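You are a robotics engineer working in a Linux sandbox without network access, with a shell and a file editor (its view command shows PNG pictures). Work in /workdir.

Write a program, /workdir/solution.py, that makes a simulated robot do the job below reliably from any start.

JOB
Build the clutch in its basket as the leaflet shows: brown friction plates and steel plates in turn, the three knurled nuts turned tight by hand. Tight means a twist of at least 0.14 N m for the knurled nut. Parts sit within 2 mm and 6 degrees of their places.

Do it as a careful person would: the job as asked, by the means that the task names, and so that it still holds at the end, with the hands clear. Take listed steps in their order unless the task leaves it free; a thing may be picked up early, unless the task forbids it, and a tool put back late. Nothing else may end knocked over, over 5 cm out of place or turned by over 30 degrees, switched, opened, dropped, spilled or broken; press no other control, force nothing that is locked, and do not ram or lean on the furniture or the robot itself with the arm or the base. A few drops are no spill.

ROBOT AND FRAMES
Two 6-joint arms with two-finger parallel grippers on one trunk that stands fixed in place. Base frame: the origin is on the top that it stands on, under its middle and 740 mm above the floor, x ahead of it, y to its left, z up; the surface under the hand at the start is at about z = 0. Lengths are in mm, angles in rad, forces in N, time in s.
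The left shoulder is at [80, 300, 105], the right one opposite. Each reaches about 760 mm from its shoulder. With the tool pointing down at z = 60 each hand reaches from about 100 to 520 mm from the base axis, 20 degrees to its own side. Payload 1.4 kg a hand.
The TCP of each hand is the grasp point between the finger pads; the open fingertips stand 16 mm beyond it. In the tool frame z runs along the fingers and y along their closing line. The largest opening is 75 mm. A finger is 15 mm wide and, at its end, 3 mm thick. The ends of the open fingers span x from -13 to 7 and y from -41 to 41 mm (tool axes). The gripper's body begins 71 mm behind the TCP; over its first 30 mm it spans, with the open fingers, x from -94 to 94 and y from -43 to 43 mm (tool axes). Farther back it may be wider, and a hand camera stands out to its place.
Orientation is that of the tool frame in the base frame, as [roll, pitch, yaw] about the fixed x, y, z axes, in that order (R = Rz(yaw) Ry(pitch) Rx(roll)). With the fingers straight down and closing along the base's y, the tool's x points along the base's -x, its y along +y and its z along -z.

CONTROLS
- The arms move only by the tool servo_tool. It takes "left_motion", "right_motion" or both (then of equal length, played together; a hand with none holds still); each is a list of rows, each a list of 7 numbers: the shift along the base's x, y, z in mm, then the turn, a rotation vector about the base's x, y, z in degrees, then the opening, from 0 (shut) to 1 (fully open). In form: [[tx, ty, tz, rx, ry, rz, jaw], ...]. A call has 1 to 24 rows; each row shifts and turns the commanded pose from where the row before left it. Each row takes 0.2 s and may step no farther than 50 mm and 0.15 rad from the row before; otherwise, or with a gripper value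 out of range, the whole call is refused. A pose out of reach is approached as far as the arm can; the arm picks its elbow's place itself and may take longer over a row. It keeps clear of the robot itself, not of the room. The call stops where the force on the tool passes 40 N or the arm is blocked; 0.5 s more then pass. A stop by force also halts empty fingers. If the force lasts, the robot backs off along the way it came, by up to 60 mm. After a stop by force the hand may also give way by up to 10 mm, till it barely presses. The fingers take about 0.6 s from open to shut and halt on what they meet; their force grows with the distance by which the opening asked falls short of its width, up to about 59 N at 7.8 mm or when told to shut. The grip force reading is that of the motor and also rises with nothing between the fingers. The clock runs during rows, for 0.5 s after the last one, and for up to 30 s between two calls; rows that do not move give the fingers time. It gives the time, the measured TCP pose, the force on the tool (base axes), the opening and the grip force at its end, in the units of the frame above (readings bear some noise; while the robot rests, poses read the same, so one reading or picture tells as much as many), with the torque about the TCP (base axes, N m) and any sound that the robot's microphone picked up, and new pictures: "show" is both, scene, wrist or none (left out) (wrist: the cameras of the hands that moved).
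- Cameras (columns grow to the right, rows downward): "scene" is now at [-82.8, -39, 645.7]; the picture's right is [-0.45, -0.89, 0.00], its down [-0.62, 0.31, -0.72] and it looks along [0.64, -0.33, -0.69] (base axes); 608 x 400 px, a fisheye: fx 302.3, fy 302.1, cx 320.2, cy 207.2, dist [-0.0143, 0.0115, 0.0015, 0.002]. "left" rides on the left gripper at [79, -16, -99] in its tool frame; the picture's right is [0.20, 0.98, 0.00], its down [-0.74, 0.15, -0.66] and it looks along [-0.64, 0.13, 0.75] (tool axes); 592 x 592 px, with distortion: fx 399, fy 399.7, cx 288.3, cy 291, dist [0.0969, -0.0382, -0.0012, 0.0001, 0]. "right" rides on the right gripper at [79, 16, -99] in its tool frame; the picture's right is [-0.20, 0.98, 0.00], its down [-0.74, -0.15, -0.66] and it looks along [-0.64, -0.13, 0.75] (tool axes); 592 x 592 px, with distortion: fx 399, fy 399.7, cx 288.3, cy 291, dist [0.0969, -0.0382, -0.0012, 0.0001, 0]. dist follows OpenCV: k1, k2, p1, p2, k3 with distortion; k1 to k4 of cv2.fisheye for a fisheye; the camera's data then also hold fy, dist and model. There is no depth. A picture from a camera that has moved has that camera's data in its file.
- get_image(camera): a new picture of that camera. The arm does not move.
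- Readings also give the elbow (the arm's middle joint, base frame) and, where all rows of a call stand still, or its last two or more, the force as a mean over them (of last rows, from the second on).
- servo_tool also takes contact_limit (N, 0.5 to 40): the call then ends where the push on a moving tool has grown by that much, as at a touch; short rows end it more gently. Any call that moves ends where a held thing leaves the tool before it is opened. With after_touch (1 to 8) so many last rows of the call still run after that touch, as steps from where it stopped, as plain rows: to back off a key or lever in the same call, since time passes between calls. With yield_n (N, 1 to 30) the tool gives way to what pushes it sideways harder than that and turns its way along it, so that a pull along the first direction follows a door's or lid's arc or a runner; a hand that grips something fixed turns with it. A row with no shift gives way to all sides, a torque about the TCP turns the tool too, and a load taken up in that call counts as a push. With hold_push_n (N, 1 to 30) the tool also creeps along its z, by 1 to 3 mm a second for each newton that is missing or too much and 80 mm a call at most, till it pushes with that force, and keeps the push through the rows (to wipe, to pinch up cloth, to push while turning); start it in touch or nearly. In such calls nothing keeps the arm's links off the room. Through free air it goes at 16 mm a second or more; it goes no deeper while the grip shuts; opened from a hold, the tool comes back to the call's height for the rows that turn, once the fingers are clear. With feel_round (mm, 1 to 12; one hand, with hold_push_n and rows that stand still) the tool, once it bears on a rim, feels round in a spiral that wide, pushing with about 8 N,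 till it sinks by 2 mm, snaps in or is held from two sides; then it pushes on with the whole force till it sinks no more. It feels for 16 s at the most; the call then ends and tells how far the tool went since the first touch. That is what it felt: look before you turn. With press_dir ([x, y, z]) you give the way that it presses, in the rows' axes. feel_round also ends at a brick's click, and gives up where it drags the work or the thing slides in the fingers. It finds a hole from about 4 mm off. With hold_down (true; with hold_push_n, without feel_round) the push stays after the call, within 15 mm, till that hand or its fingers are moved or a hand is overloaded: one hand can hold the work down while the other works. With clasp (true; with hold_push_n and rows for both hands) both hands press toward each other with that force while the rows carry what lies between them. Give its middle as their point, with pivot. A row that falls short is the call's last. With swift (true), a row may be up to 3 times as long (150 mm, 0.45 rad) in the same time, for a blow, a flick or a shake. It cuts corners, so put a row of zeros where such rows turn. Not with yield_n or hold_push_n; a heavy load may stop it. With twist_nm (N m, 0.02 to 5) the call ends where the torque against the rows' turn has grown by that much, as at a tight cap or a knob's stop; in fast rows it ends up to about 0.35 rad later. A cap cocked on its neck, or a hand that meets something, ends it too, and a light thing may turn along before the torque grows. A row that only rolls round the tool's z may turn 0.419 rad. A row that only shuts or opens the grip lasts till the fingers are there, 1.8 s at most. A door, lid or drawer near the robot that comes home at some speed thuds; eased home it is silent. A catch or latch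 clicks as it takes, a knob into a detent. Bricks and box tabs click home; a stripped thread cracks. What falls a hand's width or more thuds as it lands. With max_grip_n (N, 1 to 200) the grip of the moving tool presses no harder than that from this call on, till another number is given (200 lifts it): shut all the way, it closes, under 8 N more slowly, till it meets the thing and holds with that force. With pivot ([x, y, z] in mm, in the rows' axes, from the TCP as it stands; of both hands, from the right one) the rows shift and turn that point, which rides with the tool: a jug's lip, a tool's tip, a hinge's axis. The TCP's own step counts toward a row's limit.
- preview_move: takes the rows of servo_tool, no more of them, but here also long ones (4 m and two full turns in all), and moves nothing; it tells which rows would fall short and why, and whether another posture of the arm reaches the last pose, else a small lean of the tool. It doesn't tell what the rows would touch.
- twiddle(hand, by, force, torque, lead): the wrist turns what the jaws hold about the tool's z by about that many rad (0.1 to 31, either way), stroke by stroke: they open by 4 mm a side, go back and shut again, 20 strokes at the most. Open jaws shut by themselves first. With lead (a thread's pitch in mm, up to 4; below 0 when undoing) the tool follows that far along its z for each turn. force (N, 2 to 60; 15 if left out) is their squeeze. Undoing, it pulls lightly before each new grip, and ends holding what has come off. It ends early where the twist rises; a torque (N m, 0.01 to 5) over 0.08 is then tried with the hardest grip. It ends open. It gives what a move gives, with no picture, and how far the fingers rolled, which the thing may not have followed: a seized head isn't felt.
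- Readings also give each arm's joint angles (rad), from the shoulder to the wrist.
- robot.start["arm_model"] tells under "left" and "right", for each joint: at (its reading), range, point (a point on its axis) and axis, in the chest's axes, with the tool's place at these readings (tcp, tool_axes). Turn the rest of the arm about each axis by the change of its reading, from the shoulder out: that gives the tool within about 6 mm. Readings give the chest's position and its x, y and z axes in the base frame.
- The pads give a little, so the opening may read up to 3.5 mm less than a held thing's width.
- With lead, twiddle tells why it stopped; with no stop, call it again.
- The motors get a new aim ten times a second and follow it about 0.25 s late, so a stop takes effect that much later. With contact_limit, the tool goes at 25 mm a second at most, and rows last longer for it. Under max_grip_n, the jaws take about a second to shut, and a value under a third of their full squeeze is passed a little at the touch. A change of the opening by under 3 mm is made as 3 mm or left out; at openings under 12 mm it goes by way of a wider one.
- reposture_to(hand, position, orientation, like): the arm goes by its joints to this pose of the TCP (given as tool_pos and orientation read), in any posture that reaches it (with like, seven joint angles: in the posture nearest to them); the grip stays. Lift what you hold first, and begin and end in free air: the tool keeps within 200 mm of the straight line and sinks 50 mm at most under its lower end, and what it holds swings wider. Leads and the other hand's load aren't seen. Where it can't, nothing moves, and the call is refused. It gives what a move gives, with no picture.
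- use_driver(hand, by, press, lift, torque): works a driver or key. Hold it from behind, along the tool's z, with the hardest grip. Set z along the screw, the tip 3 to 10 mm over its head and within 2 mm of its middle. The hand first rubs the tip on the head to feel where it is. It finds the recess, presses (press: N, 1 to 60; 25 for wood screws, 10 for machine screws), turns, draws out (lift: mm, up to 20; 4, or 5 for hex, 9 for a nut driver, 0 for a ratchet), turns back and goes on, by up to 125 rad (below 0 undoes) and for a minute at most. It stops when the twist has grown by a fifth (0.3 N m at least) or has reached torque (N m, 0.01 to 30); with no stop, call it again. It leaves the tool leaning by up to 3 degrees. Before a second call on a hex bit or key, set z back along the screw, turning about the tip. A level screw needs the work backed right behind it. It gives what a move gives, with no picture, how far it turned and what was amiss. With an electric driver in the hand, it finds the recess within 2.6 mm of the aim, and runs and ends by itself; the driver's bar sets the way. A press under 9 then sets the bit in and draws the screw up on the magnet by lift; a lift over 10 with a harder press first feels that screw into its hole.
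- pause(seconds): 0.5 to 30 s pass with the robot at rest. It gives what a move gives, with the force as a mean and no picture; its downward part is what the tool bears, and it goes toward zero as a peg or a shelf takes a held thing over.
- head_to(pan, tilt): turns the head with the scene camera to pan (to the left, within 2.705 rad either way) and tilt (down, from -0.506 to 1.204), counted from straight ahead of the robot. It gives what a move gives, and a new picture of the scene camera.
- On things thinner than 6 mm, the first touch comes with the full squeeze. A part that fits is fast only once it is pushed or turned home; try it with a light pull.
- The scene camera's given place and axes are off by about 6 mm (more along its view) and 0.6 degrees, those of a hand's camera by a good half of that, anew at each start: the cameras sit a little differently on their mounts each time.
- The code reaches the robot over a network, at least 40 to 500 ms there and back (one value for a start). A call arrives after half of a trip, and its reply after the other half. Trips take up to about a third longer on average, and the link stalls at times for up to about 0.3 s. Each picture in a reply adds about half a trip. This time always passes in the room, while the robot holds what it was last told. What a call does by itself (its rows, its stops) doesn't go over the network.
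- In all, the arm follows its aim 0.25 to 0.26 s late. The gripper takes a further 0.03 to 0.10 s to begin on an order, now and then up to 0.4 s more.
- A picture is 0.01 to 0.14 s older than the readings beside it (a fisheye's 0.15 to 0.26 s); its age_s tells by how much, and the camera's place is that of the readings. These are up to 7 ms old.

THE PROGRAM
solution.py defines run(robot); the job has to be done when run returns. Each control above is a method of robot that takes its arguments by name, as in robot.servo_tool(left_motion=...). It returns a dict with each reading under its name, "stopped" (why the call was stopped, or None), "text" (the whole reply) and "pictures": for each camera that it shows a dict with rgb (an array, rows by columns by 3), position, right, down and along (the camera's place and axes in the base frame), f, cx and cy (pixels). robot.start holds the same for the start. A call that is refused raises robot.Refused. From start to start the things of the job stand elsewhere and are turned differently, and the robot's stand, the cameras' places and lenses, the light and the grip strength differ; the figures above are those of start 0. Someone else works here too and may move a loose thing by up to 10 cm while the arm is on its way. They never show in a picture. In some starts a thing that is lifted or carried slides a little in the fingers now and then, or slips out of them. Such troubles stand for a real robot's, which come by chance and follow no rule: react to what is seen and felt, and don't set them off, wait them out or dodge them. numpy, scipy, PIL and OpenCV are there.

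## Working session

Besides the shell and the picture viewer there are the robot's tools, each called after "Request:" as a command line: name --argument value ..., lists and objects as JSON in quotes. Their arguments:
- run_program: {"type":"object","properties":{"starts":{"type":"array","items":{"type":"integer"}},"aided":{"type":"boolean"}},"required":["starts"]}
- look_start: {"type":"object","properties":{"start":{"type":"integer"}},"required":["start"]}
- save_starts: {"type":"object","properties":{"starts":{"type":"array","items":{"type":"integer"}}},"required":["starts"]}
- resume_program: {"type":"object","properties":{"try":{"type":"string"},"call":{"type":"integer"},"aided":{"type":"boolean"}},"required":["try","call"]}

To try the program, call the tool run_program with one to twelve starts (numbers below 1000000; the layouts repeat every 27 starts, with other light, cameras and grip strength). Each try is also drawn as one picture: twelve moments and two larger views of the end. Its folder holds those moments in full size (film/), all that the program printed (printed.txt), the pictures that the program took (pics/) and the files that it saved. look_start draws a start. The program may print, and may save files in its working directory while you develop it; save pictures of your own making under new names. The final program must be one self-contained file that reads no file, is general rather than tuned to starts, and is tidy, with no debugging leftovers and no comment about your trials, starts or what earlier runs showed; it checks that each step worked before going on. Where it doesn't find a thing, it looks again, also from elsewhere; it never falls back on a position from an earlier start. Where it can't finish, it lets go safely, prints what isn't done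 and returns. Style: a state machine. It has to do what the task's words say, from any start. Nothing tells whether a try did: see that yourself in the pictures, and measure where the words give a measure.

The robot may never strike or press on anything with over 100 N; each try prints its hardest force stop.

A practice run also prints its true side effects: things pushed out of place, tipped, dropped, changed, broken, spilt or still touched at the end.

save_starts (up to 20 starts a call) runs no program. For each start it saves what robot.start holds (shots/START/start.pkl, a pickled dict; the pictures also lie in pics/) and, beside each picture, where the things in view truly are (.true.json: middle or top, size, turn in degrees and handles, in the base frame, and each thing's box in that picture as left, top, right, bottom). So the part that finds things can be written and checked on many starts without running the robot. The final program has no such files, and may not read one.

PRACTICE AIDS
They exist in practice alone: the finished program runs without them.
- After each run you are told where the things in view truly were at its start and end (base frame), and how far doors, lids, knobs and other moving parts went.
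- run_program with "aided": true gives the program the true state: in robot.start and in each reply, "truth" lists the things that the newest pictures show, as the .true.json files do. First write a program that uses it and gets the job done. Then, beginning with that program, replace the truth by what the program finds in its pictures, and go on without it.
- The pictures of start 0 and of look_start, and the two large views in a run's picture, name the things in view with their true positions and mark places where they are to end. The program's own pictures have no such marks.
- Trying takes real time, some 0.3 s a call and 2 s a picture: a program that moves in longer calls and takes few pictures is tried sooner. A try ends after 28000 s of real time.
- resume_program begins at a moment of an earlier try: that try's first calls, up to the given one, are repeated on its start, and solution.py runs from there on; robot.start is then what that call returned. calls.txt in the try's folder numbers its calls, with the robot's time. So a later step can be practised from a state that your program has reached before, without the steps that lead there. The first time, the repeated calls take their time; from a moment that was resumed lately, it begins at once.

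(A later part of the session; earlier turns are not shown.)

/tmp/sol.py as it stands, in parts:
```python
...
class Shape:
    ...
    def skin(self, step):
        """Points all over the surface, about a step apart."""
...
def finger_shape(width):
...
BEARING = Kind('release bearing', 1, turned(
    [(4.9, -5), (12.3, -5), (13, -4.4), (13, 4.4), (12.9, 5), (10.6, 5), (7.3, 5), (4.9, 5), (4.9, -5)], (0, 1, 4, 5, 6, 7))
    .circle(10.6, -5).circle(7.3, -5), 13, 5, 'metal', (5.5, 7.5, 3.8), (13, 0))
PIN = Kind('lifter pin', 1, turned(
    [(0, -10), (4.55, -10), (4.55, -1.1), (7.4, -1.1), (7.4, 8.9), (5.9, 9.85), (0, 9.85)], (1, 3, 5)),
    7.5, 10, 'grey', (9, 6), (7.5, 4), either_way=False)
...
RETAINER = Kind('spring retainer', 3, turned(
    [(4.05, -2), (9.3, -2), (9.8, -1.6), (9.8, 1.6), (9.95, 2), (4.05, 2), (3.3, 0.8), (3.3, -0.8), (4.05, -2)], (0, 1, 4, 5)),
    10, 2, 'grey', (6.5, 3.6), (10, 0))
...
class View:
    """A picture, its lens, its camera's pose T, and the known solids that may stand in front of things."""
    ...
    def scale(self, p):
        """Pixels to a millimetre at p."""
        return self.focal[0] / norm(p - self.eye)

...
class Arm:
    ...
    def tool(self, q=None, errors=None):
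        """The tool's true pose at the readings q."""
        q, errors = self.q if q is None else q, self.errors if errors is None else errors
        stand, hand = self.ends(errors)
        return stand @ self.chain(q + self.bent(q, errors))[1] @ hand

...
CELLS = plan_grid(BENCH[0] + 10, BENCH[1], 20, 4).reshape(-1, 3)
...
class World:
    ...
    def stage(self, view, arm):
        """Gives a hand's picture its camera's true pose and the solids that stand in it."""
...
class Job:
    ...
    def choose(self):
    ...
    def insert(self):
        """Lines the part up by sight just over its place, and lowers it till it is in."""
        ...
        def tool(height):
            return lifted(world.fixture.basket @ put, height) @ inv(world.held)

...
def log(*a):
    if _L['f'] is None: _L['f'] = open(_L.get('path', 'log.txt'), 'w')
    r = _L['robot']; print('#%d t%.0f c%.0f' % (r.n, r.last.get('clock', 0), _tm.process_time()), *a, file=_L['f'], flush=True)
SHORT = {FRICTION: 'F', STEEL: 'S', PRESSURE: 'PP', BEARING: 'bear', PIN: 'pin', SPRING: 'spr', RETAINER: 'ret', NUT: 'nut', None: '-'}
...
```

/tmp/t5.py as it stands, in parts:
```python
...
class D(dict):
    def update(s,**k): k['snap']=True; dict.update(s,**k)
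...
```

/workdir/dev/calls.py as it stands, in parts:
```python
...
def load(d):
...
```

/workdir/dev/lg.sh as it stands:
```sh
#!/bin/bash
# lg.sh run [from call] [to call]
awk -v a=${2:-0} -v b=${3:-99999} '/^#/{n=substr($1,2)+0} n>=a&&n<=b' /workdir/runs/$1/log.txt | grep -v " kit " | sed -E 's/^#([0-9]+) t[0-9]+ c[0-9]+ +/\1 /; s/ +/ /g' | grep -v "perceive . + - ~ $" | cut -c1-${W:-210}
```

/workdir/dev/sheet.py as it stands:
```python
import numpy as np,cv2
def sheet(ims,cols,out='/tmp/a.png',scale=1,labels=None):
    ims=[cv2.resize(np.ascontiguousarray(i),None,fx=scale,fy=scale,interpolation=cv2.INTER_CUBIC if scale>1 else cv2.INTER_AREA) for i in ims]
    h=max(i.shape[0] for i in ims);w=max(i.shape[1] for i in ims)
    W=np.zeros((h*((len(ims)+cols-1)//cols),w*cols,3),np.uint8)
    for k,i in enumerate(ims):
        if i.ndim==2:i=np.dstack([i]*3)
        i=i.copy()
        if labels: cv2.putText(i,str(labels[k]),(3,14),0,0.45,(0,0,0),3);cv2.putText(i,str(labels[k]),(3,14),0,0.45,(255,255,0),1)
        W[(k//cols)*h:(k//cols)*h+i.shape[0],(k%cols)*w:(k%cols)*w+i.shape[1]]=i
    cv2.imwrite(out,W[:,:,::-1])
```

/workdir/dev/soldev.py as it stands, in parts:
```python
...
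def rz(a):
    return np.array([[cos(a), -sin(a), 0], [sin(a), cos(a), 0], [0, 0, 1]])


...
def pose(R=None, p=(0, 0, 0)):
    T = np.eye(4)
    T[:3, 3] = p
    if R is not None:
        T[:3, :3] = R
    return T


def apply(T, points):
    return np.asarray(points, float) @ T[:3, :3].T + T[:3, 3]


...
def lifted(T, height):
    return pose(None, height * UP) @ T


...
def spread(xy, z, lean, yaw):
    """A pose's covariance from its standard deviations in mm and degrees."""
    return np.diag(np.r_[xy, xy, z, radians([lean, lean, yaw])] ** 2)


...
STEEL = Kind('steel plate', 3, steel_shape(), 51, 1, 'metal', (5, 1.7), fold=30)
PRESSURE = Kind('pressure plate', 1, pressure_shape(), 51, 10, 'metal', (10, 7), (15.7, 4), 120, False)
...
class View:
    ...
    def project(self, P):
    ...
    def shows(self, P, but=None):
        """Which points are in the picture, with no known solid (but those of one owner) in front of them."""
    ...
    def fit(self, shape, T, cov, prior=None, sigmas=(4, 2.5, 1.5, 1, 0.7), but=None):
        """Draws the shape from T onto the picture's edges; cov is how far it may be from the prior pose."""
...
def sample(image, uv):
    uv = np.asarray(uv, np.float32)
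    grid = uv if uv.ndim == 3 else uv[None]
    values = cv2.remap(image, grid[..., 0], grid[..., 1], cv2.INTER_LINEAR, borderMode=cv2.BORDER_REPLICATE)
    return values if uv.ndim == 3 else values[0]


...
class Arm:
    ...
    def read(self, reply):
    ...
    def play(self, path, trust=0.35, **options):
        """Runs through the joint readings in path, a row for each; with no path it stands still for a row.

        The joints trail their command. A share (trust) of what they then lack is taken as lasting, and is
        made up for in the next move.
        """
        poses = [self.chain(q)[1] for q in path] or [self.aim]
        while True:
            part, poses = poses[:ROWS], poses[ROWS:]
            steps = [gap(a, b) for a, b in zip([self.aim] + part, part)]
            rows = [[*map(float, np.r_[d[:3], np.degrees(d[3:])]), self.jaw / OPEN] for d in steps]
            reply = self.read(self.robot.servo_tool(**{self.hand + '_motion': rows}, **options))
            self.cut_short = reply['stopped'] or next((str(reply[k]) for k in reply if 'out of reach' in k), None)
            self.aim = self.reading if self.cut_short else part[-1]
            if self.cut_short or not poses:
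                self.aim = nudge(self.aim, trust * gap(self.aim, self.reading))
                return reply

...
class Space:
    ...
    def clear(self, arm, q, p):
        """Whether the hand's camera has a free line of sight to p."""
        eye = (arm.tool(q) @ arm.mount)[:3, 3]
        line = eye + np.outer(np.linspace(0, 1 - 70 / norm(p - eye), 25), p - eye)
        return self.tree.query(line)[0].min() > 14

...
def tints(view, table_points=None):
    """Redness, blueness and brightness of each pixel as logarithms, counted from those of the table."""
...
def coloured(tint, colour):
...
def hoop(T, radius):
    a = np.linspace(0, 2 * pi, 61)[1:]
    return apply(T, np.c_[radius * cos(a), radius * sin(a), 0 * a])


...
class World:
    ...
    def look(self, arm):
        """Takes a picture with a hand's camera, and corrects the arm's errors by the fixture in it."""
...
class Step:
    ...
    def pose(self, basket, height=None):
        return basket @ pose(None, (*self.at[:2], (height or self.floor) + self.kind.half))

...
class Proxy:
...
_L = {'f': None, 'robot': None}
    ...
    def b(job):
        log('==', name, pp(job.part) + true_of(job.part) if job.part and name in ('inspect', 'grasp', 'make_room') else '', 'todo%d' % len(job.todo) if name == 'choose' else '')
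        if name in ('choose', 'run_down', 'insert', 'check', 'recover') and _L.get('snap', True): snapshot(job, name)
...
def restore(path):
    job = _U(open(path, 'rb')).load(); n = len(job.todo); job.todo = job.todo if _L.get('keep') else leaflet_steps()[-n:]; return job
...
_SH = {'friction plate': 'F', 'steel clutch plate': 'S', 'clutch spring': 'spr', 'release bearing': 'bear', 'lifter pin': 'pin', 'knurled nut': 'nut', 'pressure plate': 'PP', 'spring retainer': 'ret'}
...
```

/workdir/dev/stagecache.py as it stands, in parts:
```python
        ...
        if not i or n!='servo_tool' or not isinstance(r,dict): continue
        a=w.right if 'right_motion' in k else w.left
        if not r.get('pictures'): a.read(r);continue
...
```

```bash
cd /workdir && cat > dev/crop.py <<'EOF'
"""crop.py RUN [-w] calls... : crops at the fingers (or whole pictures with -w)"""
import sys; sys.path.insert(0,'/workdir/dev')
import pickle,cv2
from sheet import sheet
a=sys.argv[2:];whole='-w' in a;want=[int(x) for x in a if x!='-w']
f=open(f'/workdir/runs/{sys.argv[1]}/calls.pkl','rb');ims={};i=0
while i<=max(want):
    n,kw,r=pickle.load(f)
    if i in want:
        p=cv2.imdecode(list(r['pictures'].values())[0]['rgb'],1)[::-1,::-1];ims[i]=p if whole else p[230:450,180:420]
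    i+=1
sheet([ims[i] for i in want],3 if whole else 4,scale=.85 if whole else 1.6,labels=want)
EOF
python dev/crop.py 016_start33 728 730 732 734 739 745 764 770;  W=190 dev/lg.sh 016_start33 715 731 | grep -v "perceive\|== [cr]"
```

```text
715 stroke [93.59 37.78 0.21] deg 61 False tw 0.06 [-5.5 2.1 0.4] [0.1 -0.2 0.1|-0.2 -0.1 -1.1]
718 CUT stopped in row 17 (right hand): the torque grew by the amount asked; the commanded pose is now the measured one
719 stroke [93.59 39.33 0.21] deg 45 True tw 0.03 [0.9 0.7 0.6] [-0.2 -0.6 -0.4|-0.3 0.4 -18.2]
720 == inspect nut(192.4,-128.9,7.0 t2 y1)s1.3TRUE none 
720 plan nut(192.4,-128.9,7.0 t2 y1)s1.3 r cost 0.5 slant 0 w20 held [ 0.5 0. 13.5] q [-0.37 0.8 1.12 1.16 1.57 0.73] -> seat (-13.3,-22.8,107.3 t0 y39)
722 == grasp nut(192.2,-128.8,7.0 t2 y0)s2.3TRUE(192.0,-129.0,7.0 t0 y78 z[0.0, 14.0]) 
726 grip 0 -> 18.6 tool (192.0,-129.1,20.6 t178 y118)
728 weigh True 0.63 [0.1 -0.1 1.2|0.8 3.3 -0.0] part (192.3,-128.7,47.2 t2 y-62) w18.6 F [-2. -0.5 -1.4] TRUE(192.0,-128.0,49.0 t0 y78 z[42.0, 56.0])
729 == insert 
730 weigh True 0.35 [-0.6 -0.2 0.7|-0.0 -0.4 0.0] part (-13.3,-24.1,122.3 t0 y38) w18.6 F [ 0.9 -0.1 -0.4] TRUE(26.0,0.0,100.0 t0 y1 z[93.0, 107.0])
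```

View /tmp/a.png

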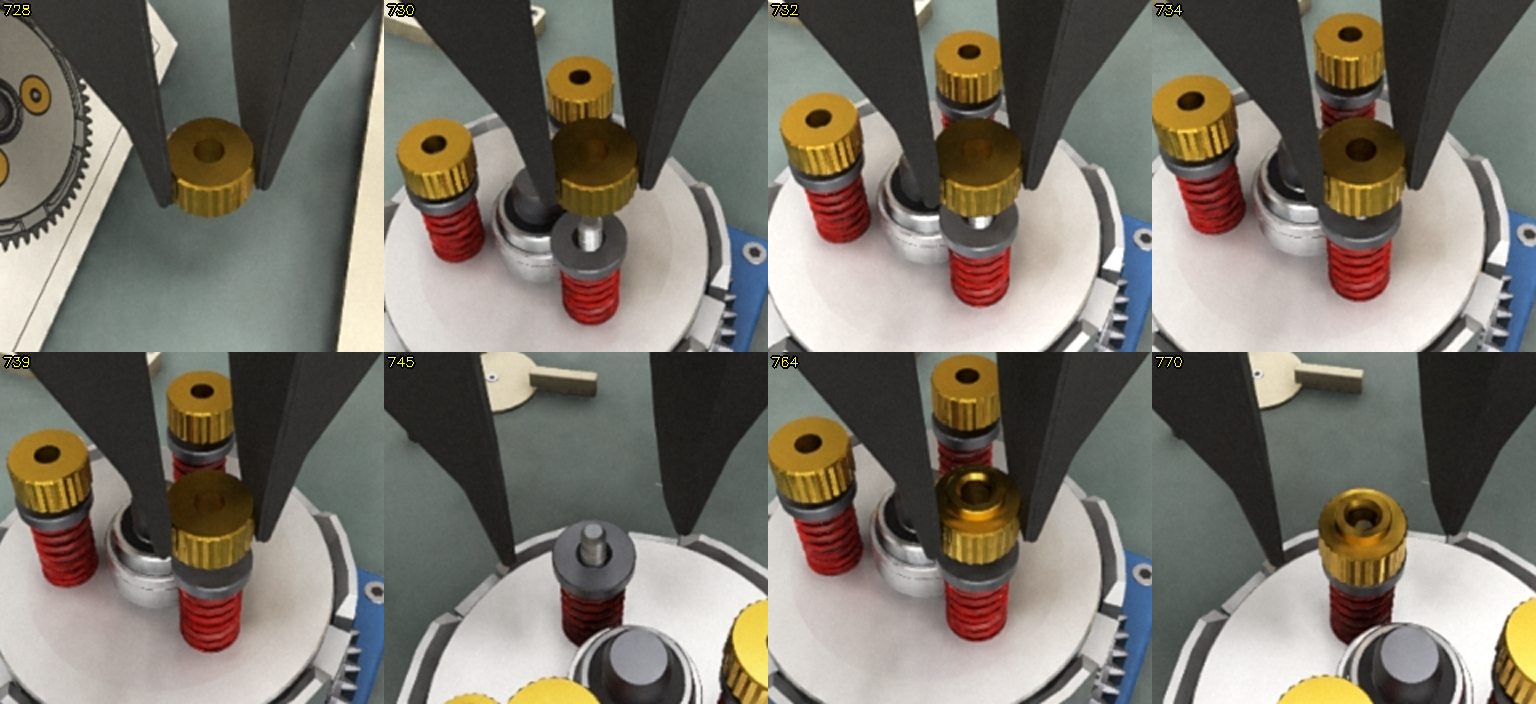

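```bash
cd /workdir && cat > /tmp/t8.py <<'EOF'
import sys,pickle,numpy as np
for run in sys.argv[1:]:
    f=open(f'/workdir/runs/{run}/calls.pkl','rb');i=-1;print(run);last=None
    while True:
        try: n,kw,r=pickle.load(f)
        except Exception: break
        i+=1
        if not isinstance(r,dict): continue
        if kw.get('max_grip_n',200)<200: g=(kw['max_grip_n'],r['right_grip_force'],r['right_width'],-r['right_moment'][2])
        if kw.get('twist_nm',0)>.205:
            t=r.get('truth') or [];t=t['things'] if isinstance(t,dict) else t
            p=np.array(r['right_tool_pos']);nuts=[x for x in t if 'nut' in x['name'] and np.linalg.norm(np.array(x['centre'])-p)<28]
            print(' ',i,'grip %.0f/%.1f w%.1f m0 %.2f'%g,'m %.2f'%-r['right_moment'][2],bool(r['stopped']),[(x['yaw'],x['foot_top_z']) for x in nuts],r.get('sound',''))
EOF
python /tmp/t8.py 016_start27 016_start45; python /tmp/t8.py 016_start33 | head -14
```

```text
016_start27
  623 grip 30/27.2 w18.7 m0 0.04 m -0.16 False [] 
  627 grip 32/27.4 w18.9 m0 0.02 m -0.20 False [] 
  631 grip 33/29.2 w18.9 m0 0.14 m 0.02 True [] 
  716 grip 30/28.0 w18.9 m0 0.05 m -0.15 False [] 
  720 grip 32/29.2 w18.9 m0 0.06 m -0.18 False [] 
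  724 grip 33/29.4 w18.9 m0 0.04 m 0.05 True [] 
  842 grip 30/28.4 w19.0 m0 0.04 m -0.07 False [] 
  846 grip 32/28.6 w18.9 m0 -0.02 m -0.13 False [] 
  850 grip 33/35.1 w18.9 m0 -0.09 m -0.14 False [] 
  854 grip 35/33.4 w18.9 m0 0.02 m -0.03 True [] 
016_start45
  593 grip 30/26.5 w18.6 m0 -0.03 m -0.11 False [] 
  597 grip 32/27.3 w18.8 m0 0.03 m 0.03 True [] 
  691 grip 30/26.2 w18.8 m0 -0.00 m -0.14 False [] 
  695 grip 32/32.7 w18.6 m0 0.01 m -0.01 True [] 
016_start33
  601 grip 30/30.2 w18.8 m0 -0.03 m -0.18 False [(10.0, [93.0, 107.0])] 
  605 grip 32/28.4 w18.6 m0 -0.00 m -0.16 False [(7.0, [93.0, 107.0])] 
  609 grip 33/30.9 w18.6 m0 -0.05 m -0.18 False [(4.0, [93.0, 107.0])] 
  613 grip 35/30.9 w18.6 m0 -0.00 m -0.11 False [(2.0, [93.0, 107.0])] 
  617 grip 36/34.0 w18.8 m0 -0.01 m -0.04 True [(1.0, [93.0, 107.0])] 
  694 grip 30/31.0 w18.6 m0 0.03 m -0.13 False [] 
  698 grip 32/28.3 w18.8 m0 -0.05 m -0.21 False [] 
  702 grip 33/30.7 w19.1 m0 -0.09 m -0.17 False [] 
  706 grip 35/30.1 w18.8 m0 -0.06 m -0.11 False [] 
  710 grip 36/30.8 w18.8 m0 0.02 m -0.17 False [] 
  714 grip 38/30.9 w18.8 m0 0.02 m -0.06 False [] 
  718 grip 39/36.0 w18.8 m0 0.01 m -0.03 True [] 
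  791 grip 30/25.8 w18.8 m0 -0.07 m -0.00 False [] 
```

```bash
cd /workdir && cat > dev/around.sh <<'EOF'
#!/bin/bash
# around.sh RUN "pattern" [k-th] [before] [after]
n=$(grep "$2" /workdir/runs/$1/log.txt | sed -n "${3:-1}p" | cut -d# -f2 | cut -d' ' -f1)
/workdir/dev/lg.sh $1 $((n-${4:-8})) $((n+${5:-3}))
EOF
chmod +x dev/around.sh; export W=175; for r in 27 45 53; do echo "--- $r"; dev/around.sh 016_start$r "friction plate is not in" 1 7 0 | grep -v "== [cir]\|perceive"; done; echo; dev/around.sh 016_start53 "friction plate is not in" 2 7 12 | grep -v "== [cir]\|perceive"; echo --- 29;  dev/around.sh 016_start29 "fingers missed" 1 4 12 | grep -v "== [cir]\|perceive"; echo --- 35; dev/around.sh 016_start35 "fingers missed" 1 4 0 | grep -v "== [cir]\|perceive"
```

```text
--- 27
51 seated S 0.70 n194 (0.3,0.2,39.7 t0 y-0) off [0.3 0.2 -0.8|0.1 0.1 -0.2] TRUE(0.0,0.0,40.0 t0 y-120 z[39.0, 41.0]) turn 0.0
51 plan F(32.5,302.6,14.0 t0 y46)s1.3 r cost 3.5 slant 8 w69 held [ 1.56 0. 15.65] q [0.95 0.93 0.83 1.33 1.7 1.21] -> seat (0.0,0.0,61.0 t0 y0)
53 == grasp F(32.6,303.0,13.9 t0 y46)s2.3TRUE(33.0,303.0,14.0 t0 y-104 z[12.0, 15.0]) 
56 grip 75 -> 72.3 tool (32.6,304.1,30.6 t172 y166)
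58 !! TROUBLE the friction plate is not in the fingers as it should be
--- 45
99 == grasp F(29.7,304.7,14.2 t0 y42)s2.0TRUE(30.0,305.0,14.0 t0 y-108 z[12.0, 15.0]) 
103 grip 75 -> 72.4 tool (29.4,303.4,30.5 t165 y-128)
105 !! TROUBLE the friction plate is not in the fingers as it should be
--- 53
95 == grasp F(30.0,304.9,13.8 t0 y42)s2.0TRUE(30.0,305.0,14.0 t0 y-108 z[12.0, 15.0]) 
99 grip 75 -> 72.6 tool (29.9,305.3,31.7 t171 y-128)
101 !! TROUBLE the friction plate is not in the fingers as it should be

119 grip 75 -> 71.7 tool (27.9,304.3,31.1 t172 y-131)
121 weigh True 0.65 [-0.8 0.1 -1.7|-0.0 0.2 0.2] part (30.5,309.0,56.9 t5 y39) w71.7 F [1. 3.3 0.3] TRUE(30.0,309.0,57.0 t5 y-111 z[49.0, 64.0])
123 !! TROUBLE the friction plate is not in the fingers as it should be
124 seated F 0.00 n0 (0.0,0.0,48.0 t0 y0) off [0.0 0.0 0.0|0.0 0.0 0.0] TRUE(-1.0,0.0,43.0 t0 y150 z[41.0, 44.0]) turn 0.1
126 seated F 0.00 n0 (0.0,0.0,48.0 t0 y0) off [0.0 0.0 0.0|0.0 0.0 0.0] TRUE(-1.0,0.0,43.0 t0 y150 z[41.0, 44.0]) turn 0.1
128 seated F 0.00 n0 (0.0,0.0,48.0 t0 y0) off [0.0 0.0 0.0|0.0 0.0 0.0] TRUE(-1.0,0.0,43.0 t0 y150 z[41.0, 44.0]) turn 0.1
128 !! TROUBLE the friction plate does not sit in its place
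128 plan F(-109.6,-165.3,12.6 t0 y54)s1.0 r cost 2.9 slant 0 w69 held [ 0.5 0. 12. ] q [-0.78 -0.44 2.58 1.02 1.61 1.22] -> seat (0.0,0.0,62.5 t0 y0)
130 == grasp F(-110.1,-165.1,13.3 t0 y54)s2.2TRUE(-110.0,-165.0,14.0 t0 y-96 z[12.0, 15.0]) 
132 grip 75 -> 69.4 tool (-110.1,-165.3,24.5 t180 y64)
134 weigh True 0.67 [0.0 -0.0 -0.5|0.2 0.3 -0.1] part (-110.9,-165.8,56.4 t0 y-126) w69.4 F [-1.1 -1. -0.8] TRUE(-111.0,-166.0,57.0 t1 y-96 z[54.0, 59.0])
--- 29
66 grip 75 -> 74.2 tool (-110.5,304.3,32.6 t164 y-132)
67 grip 61 -> 60.6 tool (-110.6,303.9,31.9 t164 y-132)
67 !! TROUBLE the fingers missed the friction plate
68 plan F(-109.7,-164.6,13.4 t0 y54)s1.1 r cost 2.4 slant 0 w69 held [ 0.5 0. 14.9] q [ 0.24 -0.45 2.55 0.96 1.61 0.35] -> seat (0.0,0.0,61.0 t0 y60)
70 == grasp F(-110.1,-165.0,14.3 t0 y54)s2.0TRUE(-110.0,-165.0,14.0 t0 y-96 z[12.0, 15.0]) 
72 grip 75 -> 71.3 tool (-109.9,-164.1,29.4 t179 y175)
74 weigh True 0.67 [0.5 0.1 -0.1|0.3 2.8 0.5] part (-110.3,-164.0,56.6 t2 y-6) w71.6 F [ 0.5 0.5 -2. ] TRUE(-110.0,-164.0,56.0 t2 y-96 z[52.0, 60.0])
76 weigh True 0.64 [0.1 -0.0 0.1|0.0 0.3 0.0] part (-0.4,-0.0,115.1 t0 y60) w71.6 F [1.2 1.2 0.9] TRUE(-1.0,0.0,115.0 t0 y-30 z[113.0, 117.0])
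78 weigh True 0.66 [0.0 0.0 0.0|-0.0 -0.0 -0.0] part (-0.7,-0.3,68.5 t0 y60) w71.6 F [-0.3 -0.3 0.2] TRUE(-1.0,0.0,68.0 t0 y-30 z[67.0, 70.0])
--- 35
73 grip 75 -> 74.6 tool (-110.4,303.8,34.3 t165 y-132)
74 grip 61 -> 60.8 tool (-110.0,303.9,34.4 t164 y-132)
74 !! TROUBLE the fingers missed the friction plate
```

```bash
cd /workdir && export W=200; dev/around.sh 016_start35 "pressure plate is not in" 1 9 5 | grep -v "== [cir]"; echo; python - <<'EOF'
import subprocess
EOF
echo --- 29; grep -n "S(-1[01]\|S(-9" runs/016_start29/log.txt | cut -c1-200 | head -5; grep "== \(inspect\|search\)" runs/016_start29/log.txt | awk '{print $1,$2,$5,$6}' | awk 'NR<14||NR%40==0' | tr '\n' ';'; echo; echo --- 31;  grep "== \(inspect\|search\)" runs/016_start31/log.txt | awk '{print $1,$2,$3,$5,$6}' | awk 'NR<14||NR%20==0' | tr '\n' ';'
```

```text
97 plan PP(8.2,-246.4,22.2 t2 y72)s2.2 r cost 1.5 slant 0 w31 held [ 0.5 -0. 16. ] q [-0.15 0.08 2.1 0.94 1.56 -0.33] -> spot (-10.0,-450.0,10.0 t0 y-120)
99 perceive r + - ~ nut(47.2,-146.2,13.4 t38 y-128)s1.7
99 == grasp PP(8.3,-246.3,22.5 t2 y73)s2.1TRUE(8.0,-246.0,23.0 t2 y103 z[11.0, 35.0]) 
102 grip 0 -> 30.7 tool (8.5,-246.3,38.1 t178 y-168)
104 weigh True 0.64 [0.2 -0.1 -0.7|0.2 0.3 -0.2] part (6.6,-245.4,63.3 t2 y-47) w30.7 F [-0.5 0.4 -2.3] TRUE(6.0,-245.0,63.0 t2 y103 z[51.0, 75.0])
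105 == put_down 
106 weigh False 0.15 [0.0 0.0 0.0|0.0 0.0 0.0] part (-9.9,-449.4,52.7 t0 y-120) w30.7 F [-2.2 1.8 -2.2] TRUE(-10.0,-449.0,52.0 t1 y30 z[42.0, 63.0])
106 !! TROUBLE the pressure plate is not in the fingers as it should be
107 weigh False 0.11 [0.0 0.0 0.0|0.0 0.0 0.0] part (-9.9,-449.4,52.7 t0 y-120) w30.7 F [-1.6 2.4 -2.3] TRUE(-10.0,-449.0,52.0 t1 y30 z[42.0, 63.0])
108 == put_down 
109 weigh False 0.00 [0.0 0.0 0.0|0.0 0.0 0.0] part (-9.7,-450.3,52.4 t0 y-120) w30.7 F [-0.5 1.2 -1.3] TRUE(-10.0,-450.0,52.0 t0 y30 z[42.0, 62.0])
109 !! TROUBLE the pressure plate is not in the fingers as it should be
110 weigh False 0.18 [0.0 0.0 0.0|0.0 0.0 0.0] part (-9.7,-450.3,52.4 t0 y-120) w30.7 F [ 0.2 2.6 -2. ] TRUE(-10.0,-450.0,52.0 t0 y30 z[42.0, 62.0])
111 == put_down 

--- 29
182:#148 t333 c89    perceive r + S(-109.8,-304.9,13.8 t0 y4)s0.9 -  ~ 
189:#150 t340 c91 == inspect S(-109.8,-304.9,13.8 t0 y4)s0.9TRUE(-110.0,-305.0,13.0 t0 y-86 z[12.0, 14.0]) 
191:#152 t345 c93    perceive r +  - S(-109.8,-304.9,13.8 t0 y4)s0.9 ~ 
195:#154 t349 c97    perceive r + PP(-68.7,-326.1,21.8 t7 y49)s1.3 S(-109.8,-304.8,13.8 t0 y4)s0.9 -  ~ 
202:#156 t356 c100 == inspect S(-109.8,-304.8,13.8 t0 y4)s0.9TRUE(-110.0,-305.0,13.0 t0 y-86 z[12.0, 14.0]) 
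#27 t78 inspect F(-109.5,164.9,13.1;#42 t107 inspect S(30.9,-164.9,12.2;#60 t141 inspect F(-109.6,305.2,13.3;#68 t160 inspect F(-109.7,-164.6,13.4;#83 t195 inspect S(30.2,165.2,12.6;#99 t222 inspect F(30.0,305.0,13.6;#118 t277 inspect F(-110.1,304.9,13.9;#140 t314 search ;#142 t319 search ;#144 t323 search ;#146 t327 search ;#148 t333 inspect PP(-68.6,-326.1,21.8;#150 t340 inspect S(-109.8,-304.9,13.8;#204 t495 search ;#287 t718 search ;#373 t958 search ;#463 t1206 search ;#544 t1429 search ;#630 t1668 search ;#716 t1912 search ;#796 t2142 search ;
--- 31
#27 t93 c31 inspect F(30.1,305.1,13.7;#43 t132 c38 inspect S(30.1,164.9,13.4;#58 t163 c43 inspect F(-109.7,-165.2,13.5;#74 t199 c51 inspect S(30.4,-165.3,12.4;#76 t205 c55 inspect PP(-11.0,-315.1,21.9;#90 t238 c61 inspect S(-109.9,-305.2,12.9;#92 t250 c66 search ;#94 t259 c68 inspect S(30.3,-165.1,12.7;#96 t265 c73 inspect S(-110.0,-305.2,13.1;#98 t275 c78 search ;#100 t284 c85 inspect S(30.3,-165.2,12.6;#102 t296 c88 inspect S(-110.0,-305.3,12.9;#104 t305 c94 search ;#118 t368 c126 inspect S(30.3,-165.2,12.6;#158 t557 c220 search ;#198 t749 c321 inspect S(-109.9,-305.9,12.5;#274 t1013 c432 inspect S(30.2,-165.3,12.6;#314 t1190 c537 inspect S(30.2,-165.2,12.6;#354 t1354 c623 inspect S(30.1,-165.1,12.7;#394 t1535 c728 inspect S(30.2,-165.2,12.6;#434 t1712 c829 inspect S(30.2,-165.3,12.5;#474 t1890 c931 inspect S(30.1,-165.1,12.7;#514 t2073 c1037 inspect S(30.2,-165.3,12.5;
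```

```bash
cd /workdir && python - <<'EOF'
import sys; sys.path.insert(0,'/workdir/dev')
import pickle,cv2
from sheet import sheet
def pic(run,k):
    f=open(f'/workdir/runs/{run}/calls.pkl','rb')
    for i in range(k+1): n,kw,r=pickle.load(f)
    return cv2.imdecode(list(r['pictures'].values())[0]['rgb'],1)[::-1,::-1]
L=[('016_start35',106),('016_start29',152),('016_start29',150),('016_start31',92),('016_start31',96),('016_start31',94)]
sheet([pic(*a) for a in L],3,scale=.85,labels=[a[0][4:]+' %d'%a[1] for a in L])
EOF
W=220 dev/lg.sh 016_start29 148 158;  W=220 dev/lg.sh 016_start31 90 98
```

```text
148 perceive r + S(-109.8,-304.9,13.8 t0 y4)s0.9 - ~ 
148 == choose todo14
148 == inspect PP(-68.6,-326.1,21.8 t7 y49)s1.3TRUE(-69.0,-326.0,22.0 t8 y-41 z[4.0, 40.0]) 
148 plan PP(-68.6,-326.1,21.8 t7 y49)s1.3 r cost 1.1 slant 0 w31 held [ 0.5 -0. 16. ] q [-0.63 0.02 2.17 0.98 1.63 -0.26] -> spot (-50.0,-470.0,10.0 t0 y-120)
150 perceive r + - nut(172.6,-298.2,7.0 t0 y-0)s1.3 PP(-68.6,-326.1,21.8 t7 y49)s1.3 ~ 
150 == choose todo14
150 == inspect S(-109.8,-304.9,13.8 t0 y4)s0.9TRUE(-110.0,-305.0,13.0 t0 y-86 z[12.0, 14.0]) 
152 perceive r + - S(-109.8,-304.9,13.8 t0 y4)s0.9 ~ 
152 == choose todo14
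152 == search 
154 perceive r + PP(-68.7,-326.1,21.8 t7 y49)s1.3 S(-109.8,-304.8,13.8 t0 y4)s0.9 - ~ 
154 == choose todo14
154 == inspect PP(-68.7,-326.1,21.8 t7 y49)s1.3TRUE(-69.0,-326.0,22.0 t8 y-41 z[4.0, 40.0]) 
154 plan PP(-68.7,-326.1,21.8 t7 y49)s1.3 r cost 1.1 slant 0 w31 held [ 0.5 -0. 16. ] q [-0.63 0.02 2.17 0.98 1.63 -0.26] -> spot (-50.0,-470.0,10.0 t0 y-120)
156 perceive r + - PP(-68.7,-326.1,21.8 t7 y49)s1.3 ~ 
156 == choose todo14
156 == inspect S(-109.8,-304.8,13.8 t0 y4)s0.9TRUE(-110.0,-305.0,13.0 t0 y-86 z[12.0, 14.0]) 
158 perceive r + - S(-109.8,-304.8,13.8 t0 y4)s0.9 ~ 
158 == choose todo14
158 == search 
90 perceive r + - ~ spr(193.4,154.6,13.9 t1 y0)s1.4 ret(134.7,212.2,22.0 t1 y-0)s1.8 PP(30.6,161.2,21.5 t0 y-119)s2.3 ret(134.6,162.3,22.0 t0 y-0)s1.7
90 == choose todo16
90 == inspect S(-109.9,-305.2,12.9 t0 y4)s1.5TRUE(-110.3,-305.5,13.0 t0 y-86 z[12.0, 14.0]) 
90 plan S(-109.9,-305.2,12.9 t0 y4)s1.5 r cost 3.9 slant 0 w16 held [ 0.5 43. 15.3] q [-0.46 0.93 0.85 1.34 1.61 1.84] -> seat (0.0,0.0,60.5 t0 y-0)
92 perceive r + - S(-109.9,-305.2,12.9 t0 y4)s1.5 ~ 
92 == choose todo16
92 == search 
94 perceive r + S(30.3,-165.1,12.7 t0 y20)s1.3 S(-110.0,-305.2,13.1 t0 y4)s1.0 - ~ bear(-87.9,-166.4,10.8 t28 y-169)s1.5
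94 == choose todo16
94 == inspect S(30.3,-165.1,12.7 t0 y20)s1.3TRUE(29.7,-165.5,13.0 t0 y-70 z[12.0, 14.0]) 
94 plan S(30.3,-165.1,12.7 t0 y20)s1.3 r cost 2.2 slant 0 w16 held [ 0.5 43. 15.3] q [-0.14 0.95 0.82 1.35 1.6 0.83] -> seat (0.0,0.0,60.5 t0 y-0)
96 perceive r + - S(30.3,-165.1,12.7 t0 y20)s1.3 ~ bear(-90.5,-166.9,10.3 t30 y-169)s1.5
96 == choose todo16
96 == inspect S(-110.0,-305.2,13.1 t0 y4)s1.0TRUE(-110.3,-305.5,13.0 t0 y-86 z[12.0, 14.0]) 
96 plan S(-110.0,-305.2,13.1 t0 y4)s1.0 r cost 3.8 slant 0 w16 held [ 0.5 43. 15.3] q [-0.46 0.91 0.88 1.32 1.6 1.84] -> seat (0.0,0.0,60.5 t0 y-0)
98 perceive r + - S(-110.0,-305.2,13.1 t0 y4)s1.0 ~ bear(-89.6,-163.0,10.3 t31 y-169)s1.2
98 == choose todo16
98 == search 
```

View /tmp/a.png

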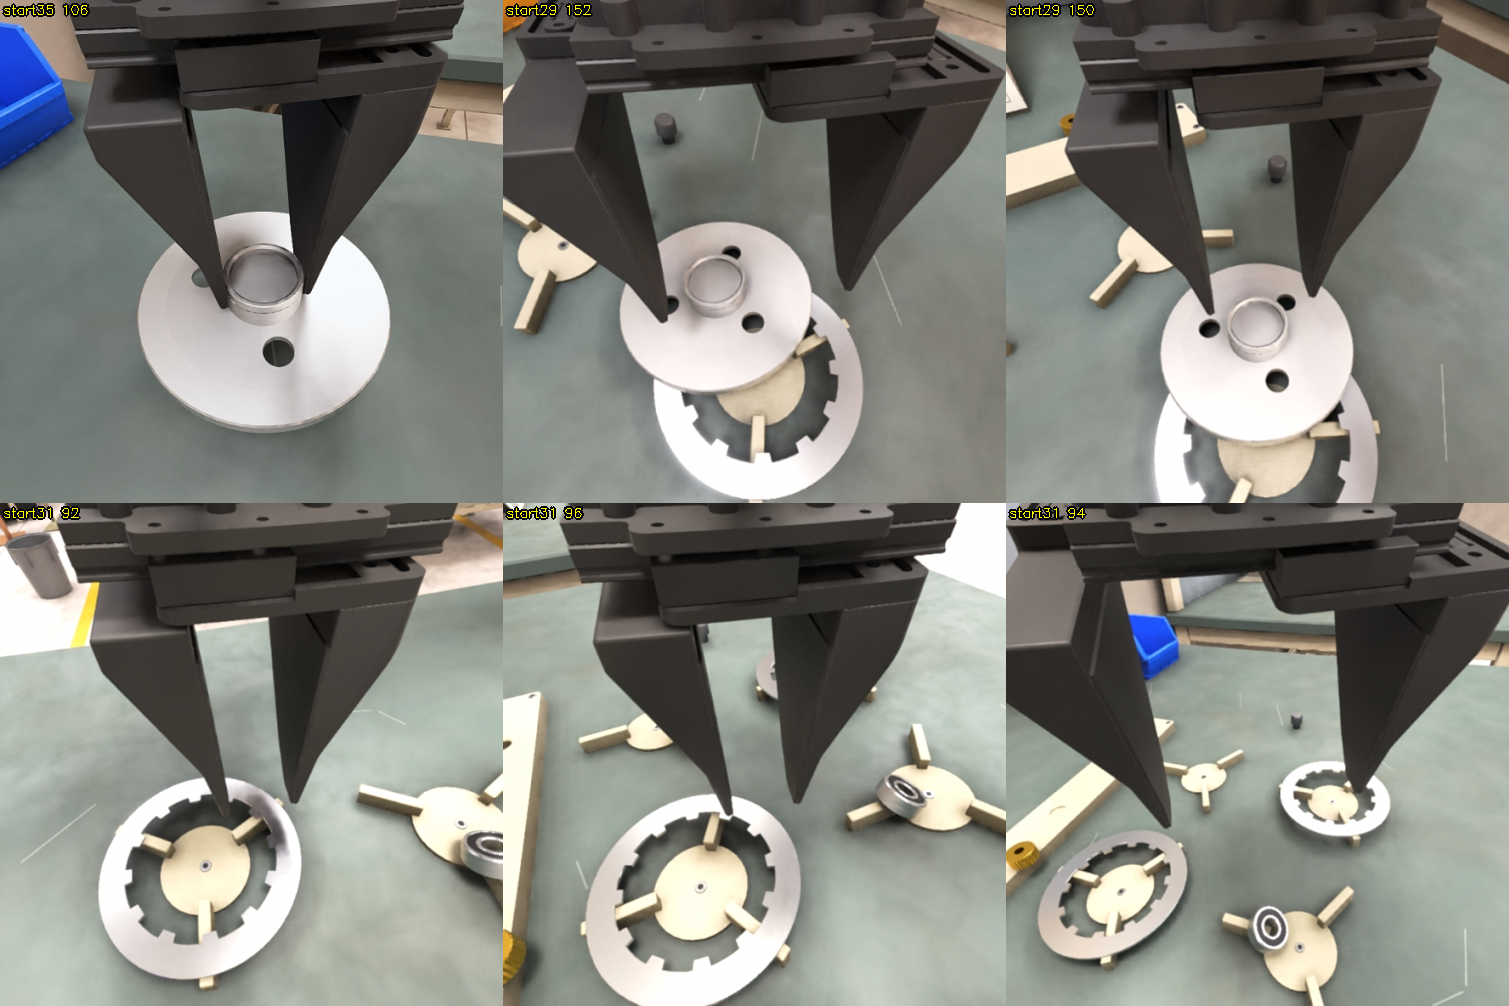

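```bash
cd /workdir && cat > dev/replay.py <<'EOF'
"""Replays a run from a snapshot up to a call, open loop, with the current code: job,view,arm = at(run, call)"""
import sys,glob,pickle; sys.path.insert(0,'/workdir/dev')
import soldev as S; from soldev import *
from sheet import sheet
_C={}
def calls(run):
    if run not in _C:
        f=open(f'/workdir/runs/{run}/calls.pkl','rb');L=[]
        while True:
            try: L.append(pickle.load(f))
            except Exception: break
        _C.clear();_C[run]=L
    return _C[run]
def reply(run,i):
    r=dict(calls(run)[i][2])
    if r.get('pictures'): r['pictures']={k:{**v,'rgb':cv2.imdecode(v['rgb'],1) if v['rgb'].ndim<3 else v['rgb']} for k,v in r['pictures'].items()}
    return r
class R:
    n=0;last={};Refused=KeyError
    def servo_tool(s,**k): return s.last
def load(run,i,name=''):
    rb=R();S._L.update(robot=rb,path='/tmp/x.txt',keep=True,snap=False)
    f=max(f for f in glob.glob(f'/workdir/runs/{run}/snap/*{name}.pkl') if int(f.split('/')[-1][:4])<i)
    return restore(f),int(f.split('/')[-1][:4]),rb
def at(run,i,name=''):
    """state from the last snapshot before call i; arms' errors followed through the pictures in between"""
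    job,n,rb=load(run,i,name);w=job.world;view=None
    for k in range(n+1,i+1):
        nm,kw,r=calls(run)[k]
        if not isinstance(r,dict) or nm!='servo_tool': continue
        arm=w.right if 'right_motion' in kw else w.left;rb.last=reply(run,k);rb.n=k
        if r.get('pictures'): view=w.look(arm)
        else: arm.read(rb.last)
    return job,view,arm
def truth(run,i):
    r0=calls(run)[0][2];out=[]
    K=next((inv(pose(rz(radians(b['yaw']+90)),(*b['centre'][:2],0))) for c in calls(run) if isinstance(c[2],dict) for b in c[2].get('truth') or [] if 'basket' in b['name']))
    return [(S._SH[t['name']],apply(K,t['centre']),t['tilt'],t['foot_top_z']) for t in calls(run)[i][2].get('truth') or [] if t['name'] in S._SH]
EOF
cat > /tmp/t9.py <<'EOF'
import sys; sys.path.insert(0,'/workdir/dev')
from replay import *
for run,i,k,p in(('016_start31',92,STEEL,(-110,-305,13)),('016_start31',96,STEEL,(30,-165,13)),('016_start29',150,PRESSURE,(-69,-326,22)),('016_start29',152,STEEL,(-110,-305,13))):
    job,v,arm=at(run,i);part=min((q for q in job.world.parts if q.kind is k),key=lambda q:norm(q.p-p))
    f=v.fit(k.shape,part.T,spread(3,.7,2,3),but=part);face=hoop(lifted(f.T,-4 if k is PRESSURE else 1),45);face=face[v.shows(face,part)]
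    t=sample(tints(v),v.project(face));o=sample(tints(v),v.project(hoop(f.T,62)))
    print(run,i,'%.2f'%f.score,'table',coloured(t,'table').mean().round(2),'face',np.percentile(t,[10,50,90],axis=0).T.round(2).tolist(),'out',np.median(o,0),'rgb',np.median(sample(v.rgb,v.project(face)),0),np.median(sample(v.rgb,v.project(hoop(f.T,62))),0))
EOF
python /tmp/t9.py
```

```text
016_start31 92 0.71 table 0.58 face [[0.05, 0.05, 0.09], [0.04, 0.06, 0.07], [-0.13, 0.31, 0.31]] out [ 0.01  0.   -0.12] rgb [254. 254. 251.] [157.  163.5 155. ]
016_start31 96 0.70 table 0.86 face [[0.05, 0.08, 0.1], [0.03, 0.05, 0.07], [0.12, 0.34, 0.39]] out [ 0.    0.   -0.11] rgb [249.5 241.5 235. ] [145.5 152.  141.5]
016_start29 150 0.61 table 0.76 face [[0.05, 0.09, 0.13], [0.01, 0.03, 0.04], [0.22, 0.48, 0.56]] out [ 0.03 -0.01 -0.15] rgb [244.5 235.  232.5] [118.  119.  114.5]
016_start29 152 0.47 table 0.8 face [[0.04, 0.07, 0.1], [0.03, 0.05, 0.05], [0.28, 0.48, 0.62]] out [0.03 0.02 0.04] rgb [230.  221.  220.5] [140.  140.5 135. ]
```

```bash
cd /workdir && cat > /tmp/t10.py <<'EOF'
import sys; sys.path.insert(0,'/workdir/dev')
from replay import *
import collections
for run in sys.argv[1:]:
    D=collections.defaultdict(list)
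    for f in sorted(glob.glob(f'/workdir/runs/{run}/snap/*choose.pkl'))[:30]:
        i=int(f.split('/')[-1][:4]);job,n,rb=load(run,i+1,'choose');w=job.world
        r=reply(run,i)
        if not r.get('pictures'): continue
        h=list(r['pictures'])[0];arm=w.right if h=='right' else w.left;v=View(r['pictures'][h]);w.stage(v,arm);T=tints(v)
        def add(k,P,but):
            P=P[v.shows(P,but)]
            if len(P)>20: D[k].append(sample(T,v.project(P)))
        P=apply(arm.tool(),finger_shape(arm.width).skin(4));add('fing',P[(apply(inv(arm.tool()),P)[:,2]<-5)],arm)
        add('table',CELLS[norm(CELLS-v.eye,axis=1)<400]*[1,1,0],None)
        for p in w.parts:
            if p.kind in(PIN,RETAINER,BEARING) and v.scale(p.p)>1: add(SHORT[p.kind],apply(p.T,p.kind.shape.skin(2)*[.75,.75,.8]),p)
            if p.kind is STEEL and not p.built: add('S',hoop(p.T,45),p)
    s=run[4:]
    for k in('table','fing','S','pin','ret','bear'):
        if D[k]:
            t=np.vstack(D[k]);g=t[:,0]+t[:,1];s+=' |%s %.2f %.2f %.2f b%.1f'%(k,*np.percentile(g,[15,50,85] if k!='table' else [50,80,90]),np.median(t[:,2]))
    print(s)
EOF
python /tmp/t10.py 016_start{27,29,31,33,35,40,45,53}
```

```text
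start27 |table 0.01 0.02 0.03 b-0.0 |fing 0.09 0.12 0.16 b-1.1 |S 0.12 0.14 0.16 b0.2 |pin 0.14 0.17 0.18 b-0.6 |ret 0.11 0.15 0.17 b-0.3 |bear 0.11 0.14 0.18 b-0.5
start29 |table 0.01 0.03 0.07 b-0.0 |fing 0.08 0.13 0.15 b-1.1 |S 0.10 0.13 0.14 b0.4 |pin 0.08 0.12 0.17 b-0.7 |ret 0.11 0.15 0.17 b-0.3 |bear 0.08 0.14 0.16 b-0.3
start31 |table 0.01 0.03 0.04 b-0.0 |fing 0.08 0.11 0.15 b-1.1 |S 0.14 0.14 0.15 b0.3 |pin 0.08 0.13 0.16 b-0.7 |ret 0.11 0.16 0.17 b-0.2 |bear 0.08 0.13 0.17 b-0.2
start33 |table 0.01 0.02 0.03 b-0.0 |fing 0.09 0.12 0.15 b-1.0 |S 0.13 0.13 0.14 b0.3 |pin 0.07 0.12 0.18 b-0.5 |ret 0.11 0.16 0.18 b-0.2
start35 |table 0.01 0.02 0.04 b-0.0 |fing 0.08 0.13 0.15 b-1.1 |S 0.13 0.14 0.15 b0.1 |ret 0.11 0.15 0.17 b-0.3
start40 |table 0.01 0.02 0.03 b-0.0 |fing 0.09 0.13 0.15 b-1.1 |S 0.14 0.15 0.15 b0.2 |pin 0.10 0.17 0.19 b-0.6 |ret 0.11 0.15 0.17 b-0.3 |bear 0.15 0.17 0.19 b-0.5
start45 |table 0.01 0.02 0.03 b-0.0 |fing 0.09 0.14 0.17 b-1.0 |S 0.13 0.15 0.16 b0.3 |pin 0.14 0.18 0.20 b-0.5 |ret 0.12 0.16 0.18 b-0.3 |bear 0.13 0.16 0.19 b-0.5
start53 |table 0.01 0.02 0.03 b-0.0 |fing 0.09 0.13 0.15 b-1.0 |S 0.13 0.14 0.16 b0.3 |pin 0.14 0.17 0.19 b-0.4 |ret 0.11 0.15 0.18 b-0.3 |bear 0.11 0.16 0.18 b-0.5
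```

```bash
cd /workdir && export W=230; dev/around.sh 016_start40 "CUT" 1 10 4 | grep -v "== c"; grep -h CUT runs/016_*/log.txt | grep -v torque | cut -d' ' -f4- | sed 's/[0-9]\+/N/g' | sort | uniq -c; python - <<'EOF'
import sys; sys.path.insert(0,'/workdir/dev')
from replay import *
for run in('016_start40','016_start53'):
    c=calls(run);k=0
    for i,(n,kw,r) in enumerate(c):
        if isinstance(r,dict) and any('out of reach' in a for a in r):
            h='left' if 'left_motion' in kw else 'right'
            print(run,i,len(kw[h+'_motion']),r[h+'_joint angles'],r[h+'_tool_pos'],'from',c[i-1][2][h+'_joint angles'],'elbow',r[h+'_elbow'],'head',r['head pan, tilt']);k+=1
            if k>2: break
EOF
```

```text
604 == search 
606 == search 
608 == search 
610 == search 
612 perceive l + ret(-201.7,505.4,8.6 t62 y0)s1.4 - ~ 
612 == inspect ret(-201.7,505.4,8.6 t62 y0)s1.4TRUE(126.0,212.0,22.0 t90 y-58 z[10.0, 34.0]) 
612 plan ret(-201.7,505.4,8.6 t62 y0)s1.4 None
613 CUT row 7 (row 7: the arm would meet the robot's body; short by 5.0 mm and 0.035 rad)
613 !! TROUBLE the left arm did not get through: row 7 (row 7: the arm would meet the robot's body; short by 5.0 mm and 0.035 rad)
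613 == recover 
613 == inspect ret(-201.7,505.4,8.6 t62 y0)s1.4TRUE(126.0,212.0,22.0 t90 y-58 z[10.0, 34.0]) 
613 plan ret(-201.7,505.4,8.6 t62 y0)s1.4 None
614 CUT row 1 (row 1: the arm would meet the robot's body; short by 6.0 mm and 0.035 rad)
614 !! TROUBLE the left arm did not get through: row 1 (row 1: the arm would meet the robot's body; short by 6.0 mm and 0.035 rad)
614 == recover 
614 == inspect ret(-201.7,505.4,8.6 t62 y0)s1.4TRUE(126.0,212.0,22.0 t90 y-58 z[10.0, 34.0]) 
614 plan ret(-201.7,505.4,8.6 t62 y0)s1.4 None
615 CUT row 1 (row 1: the arm would meet the robot's body; short by 5.0 mm and 0.035 rad)
615 !! TROUBLE the left arm did not get through: row 1 (row 1: the arm would meet the robot's body; short by 5.0 mm and 0.035 rad)
615 == recover 
615 == inspect ret(-201.7,505.4,8.6 t62 y0)s1.4TRUE(126.0,212.0,22.0 t90 y-58 z[10.0, 34.0]) 
615 plan ret(-201.7,505.4,8.6 t62 y0)s1.4 None
616 CUT row 1 (row 1: the arm would meet the robot's body; short by 5.0 mm and 0.035 rad)
616 !! TROUBLE the left arm did not get through: row 1 (row 1: the arm would meet the robot's body; short by 5.0 mm and 0.035 rad)
616 == recover 
616 == inspect ret(-201.7,505.4,8.6 t62 y0)s1.4TRUE(126.0,212.0,22.0 t90 y-58 z[10.0, 34.0]) 
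616 plan ret(-201.7,505.4,8.6 t62 y0)s1.4 None
617 CUT row 1 (row 1: the arm would meet the robot's body; short by 5.0 mm and 0.035 rad)
617 !! TROUBLE the left arm did not get through: row 1 (row 1: the arm would meet the robot's body; short by 5.0 mm and 0.035 rad)
617 == recover 
617 == inspect ret(-201.7,505.4,8.6 t62 y0)s1.4TRUE(126.0,212.0,22.0 t90 y-58 z[10.0, 34.0]) 
617 plan ret(-201.7,505.4,8.6 t62 y0)s1.4 None
     21    CUT row N (row N: the arm would meet the robot's body; short by N.N mm and N.N rad)
016_start40 613 7 [-1.215, 0.194, 0.0, 2.18, 1.349, 1.6, -0.058] [93.6, 411.1, 52.9] from [-1.66, -0.291, 0.0, 1.984, 1.414, 1.602, -0.901] elbow [84.8, 366.1, 364.0] head [-0.003, 0.916]
016_start40 614 1 [-1.206, 0.204, 0.0, 2.18, 1.349, 1.599, -0.049] [94.7, 410.0, 51.7] from [-1.215, 0.194, 0.0, 2.18, 1.349, 1.6, -0.058] elbow [86.1, 368.9, 363.9] head [-0.003, 0.916]
016_start40 615 1 [-1.206, 0.204, 0.0, 2.18, 1.349, 1.599, -0.049] [94.6, 410.0, 51.8] from [-1.206, 0.204, 0.0, 2.18, 1.349, 1.599, -0.049] elbow [86.1, 368.9, 363.9] head [-0.003, 0.916]
016_start53 645 18 [2.108, -0.213, 0.0, 1.897, 1.422, 1.597, 0.96] [-68.5, -146.7, 152.9] from [0.967, -0.202, 0.0, 1.923, 1.429, 1.592, 0.949] elbow [78.0, -331.0, 362.7] head [-0.469, 1.201]
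```

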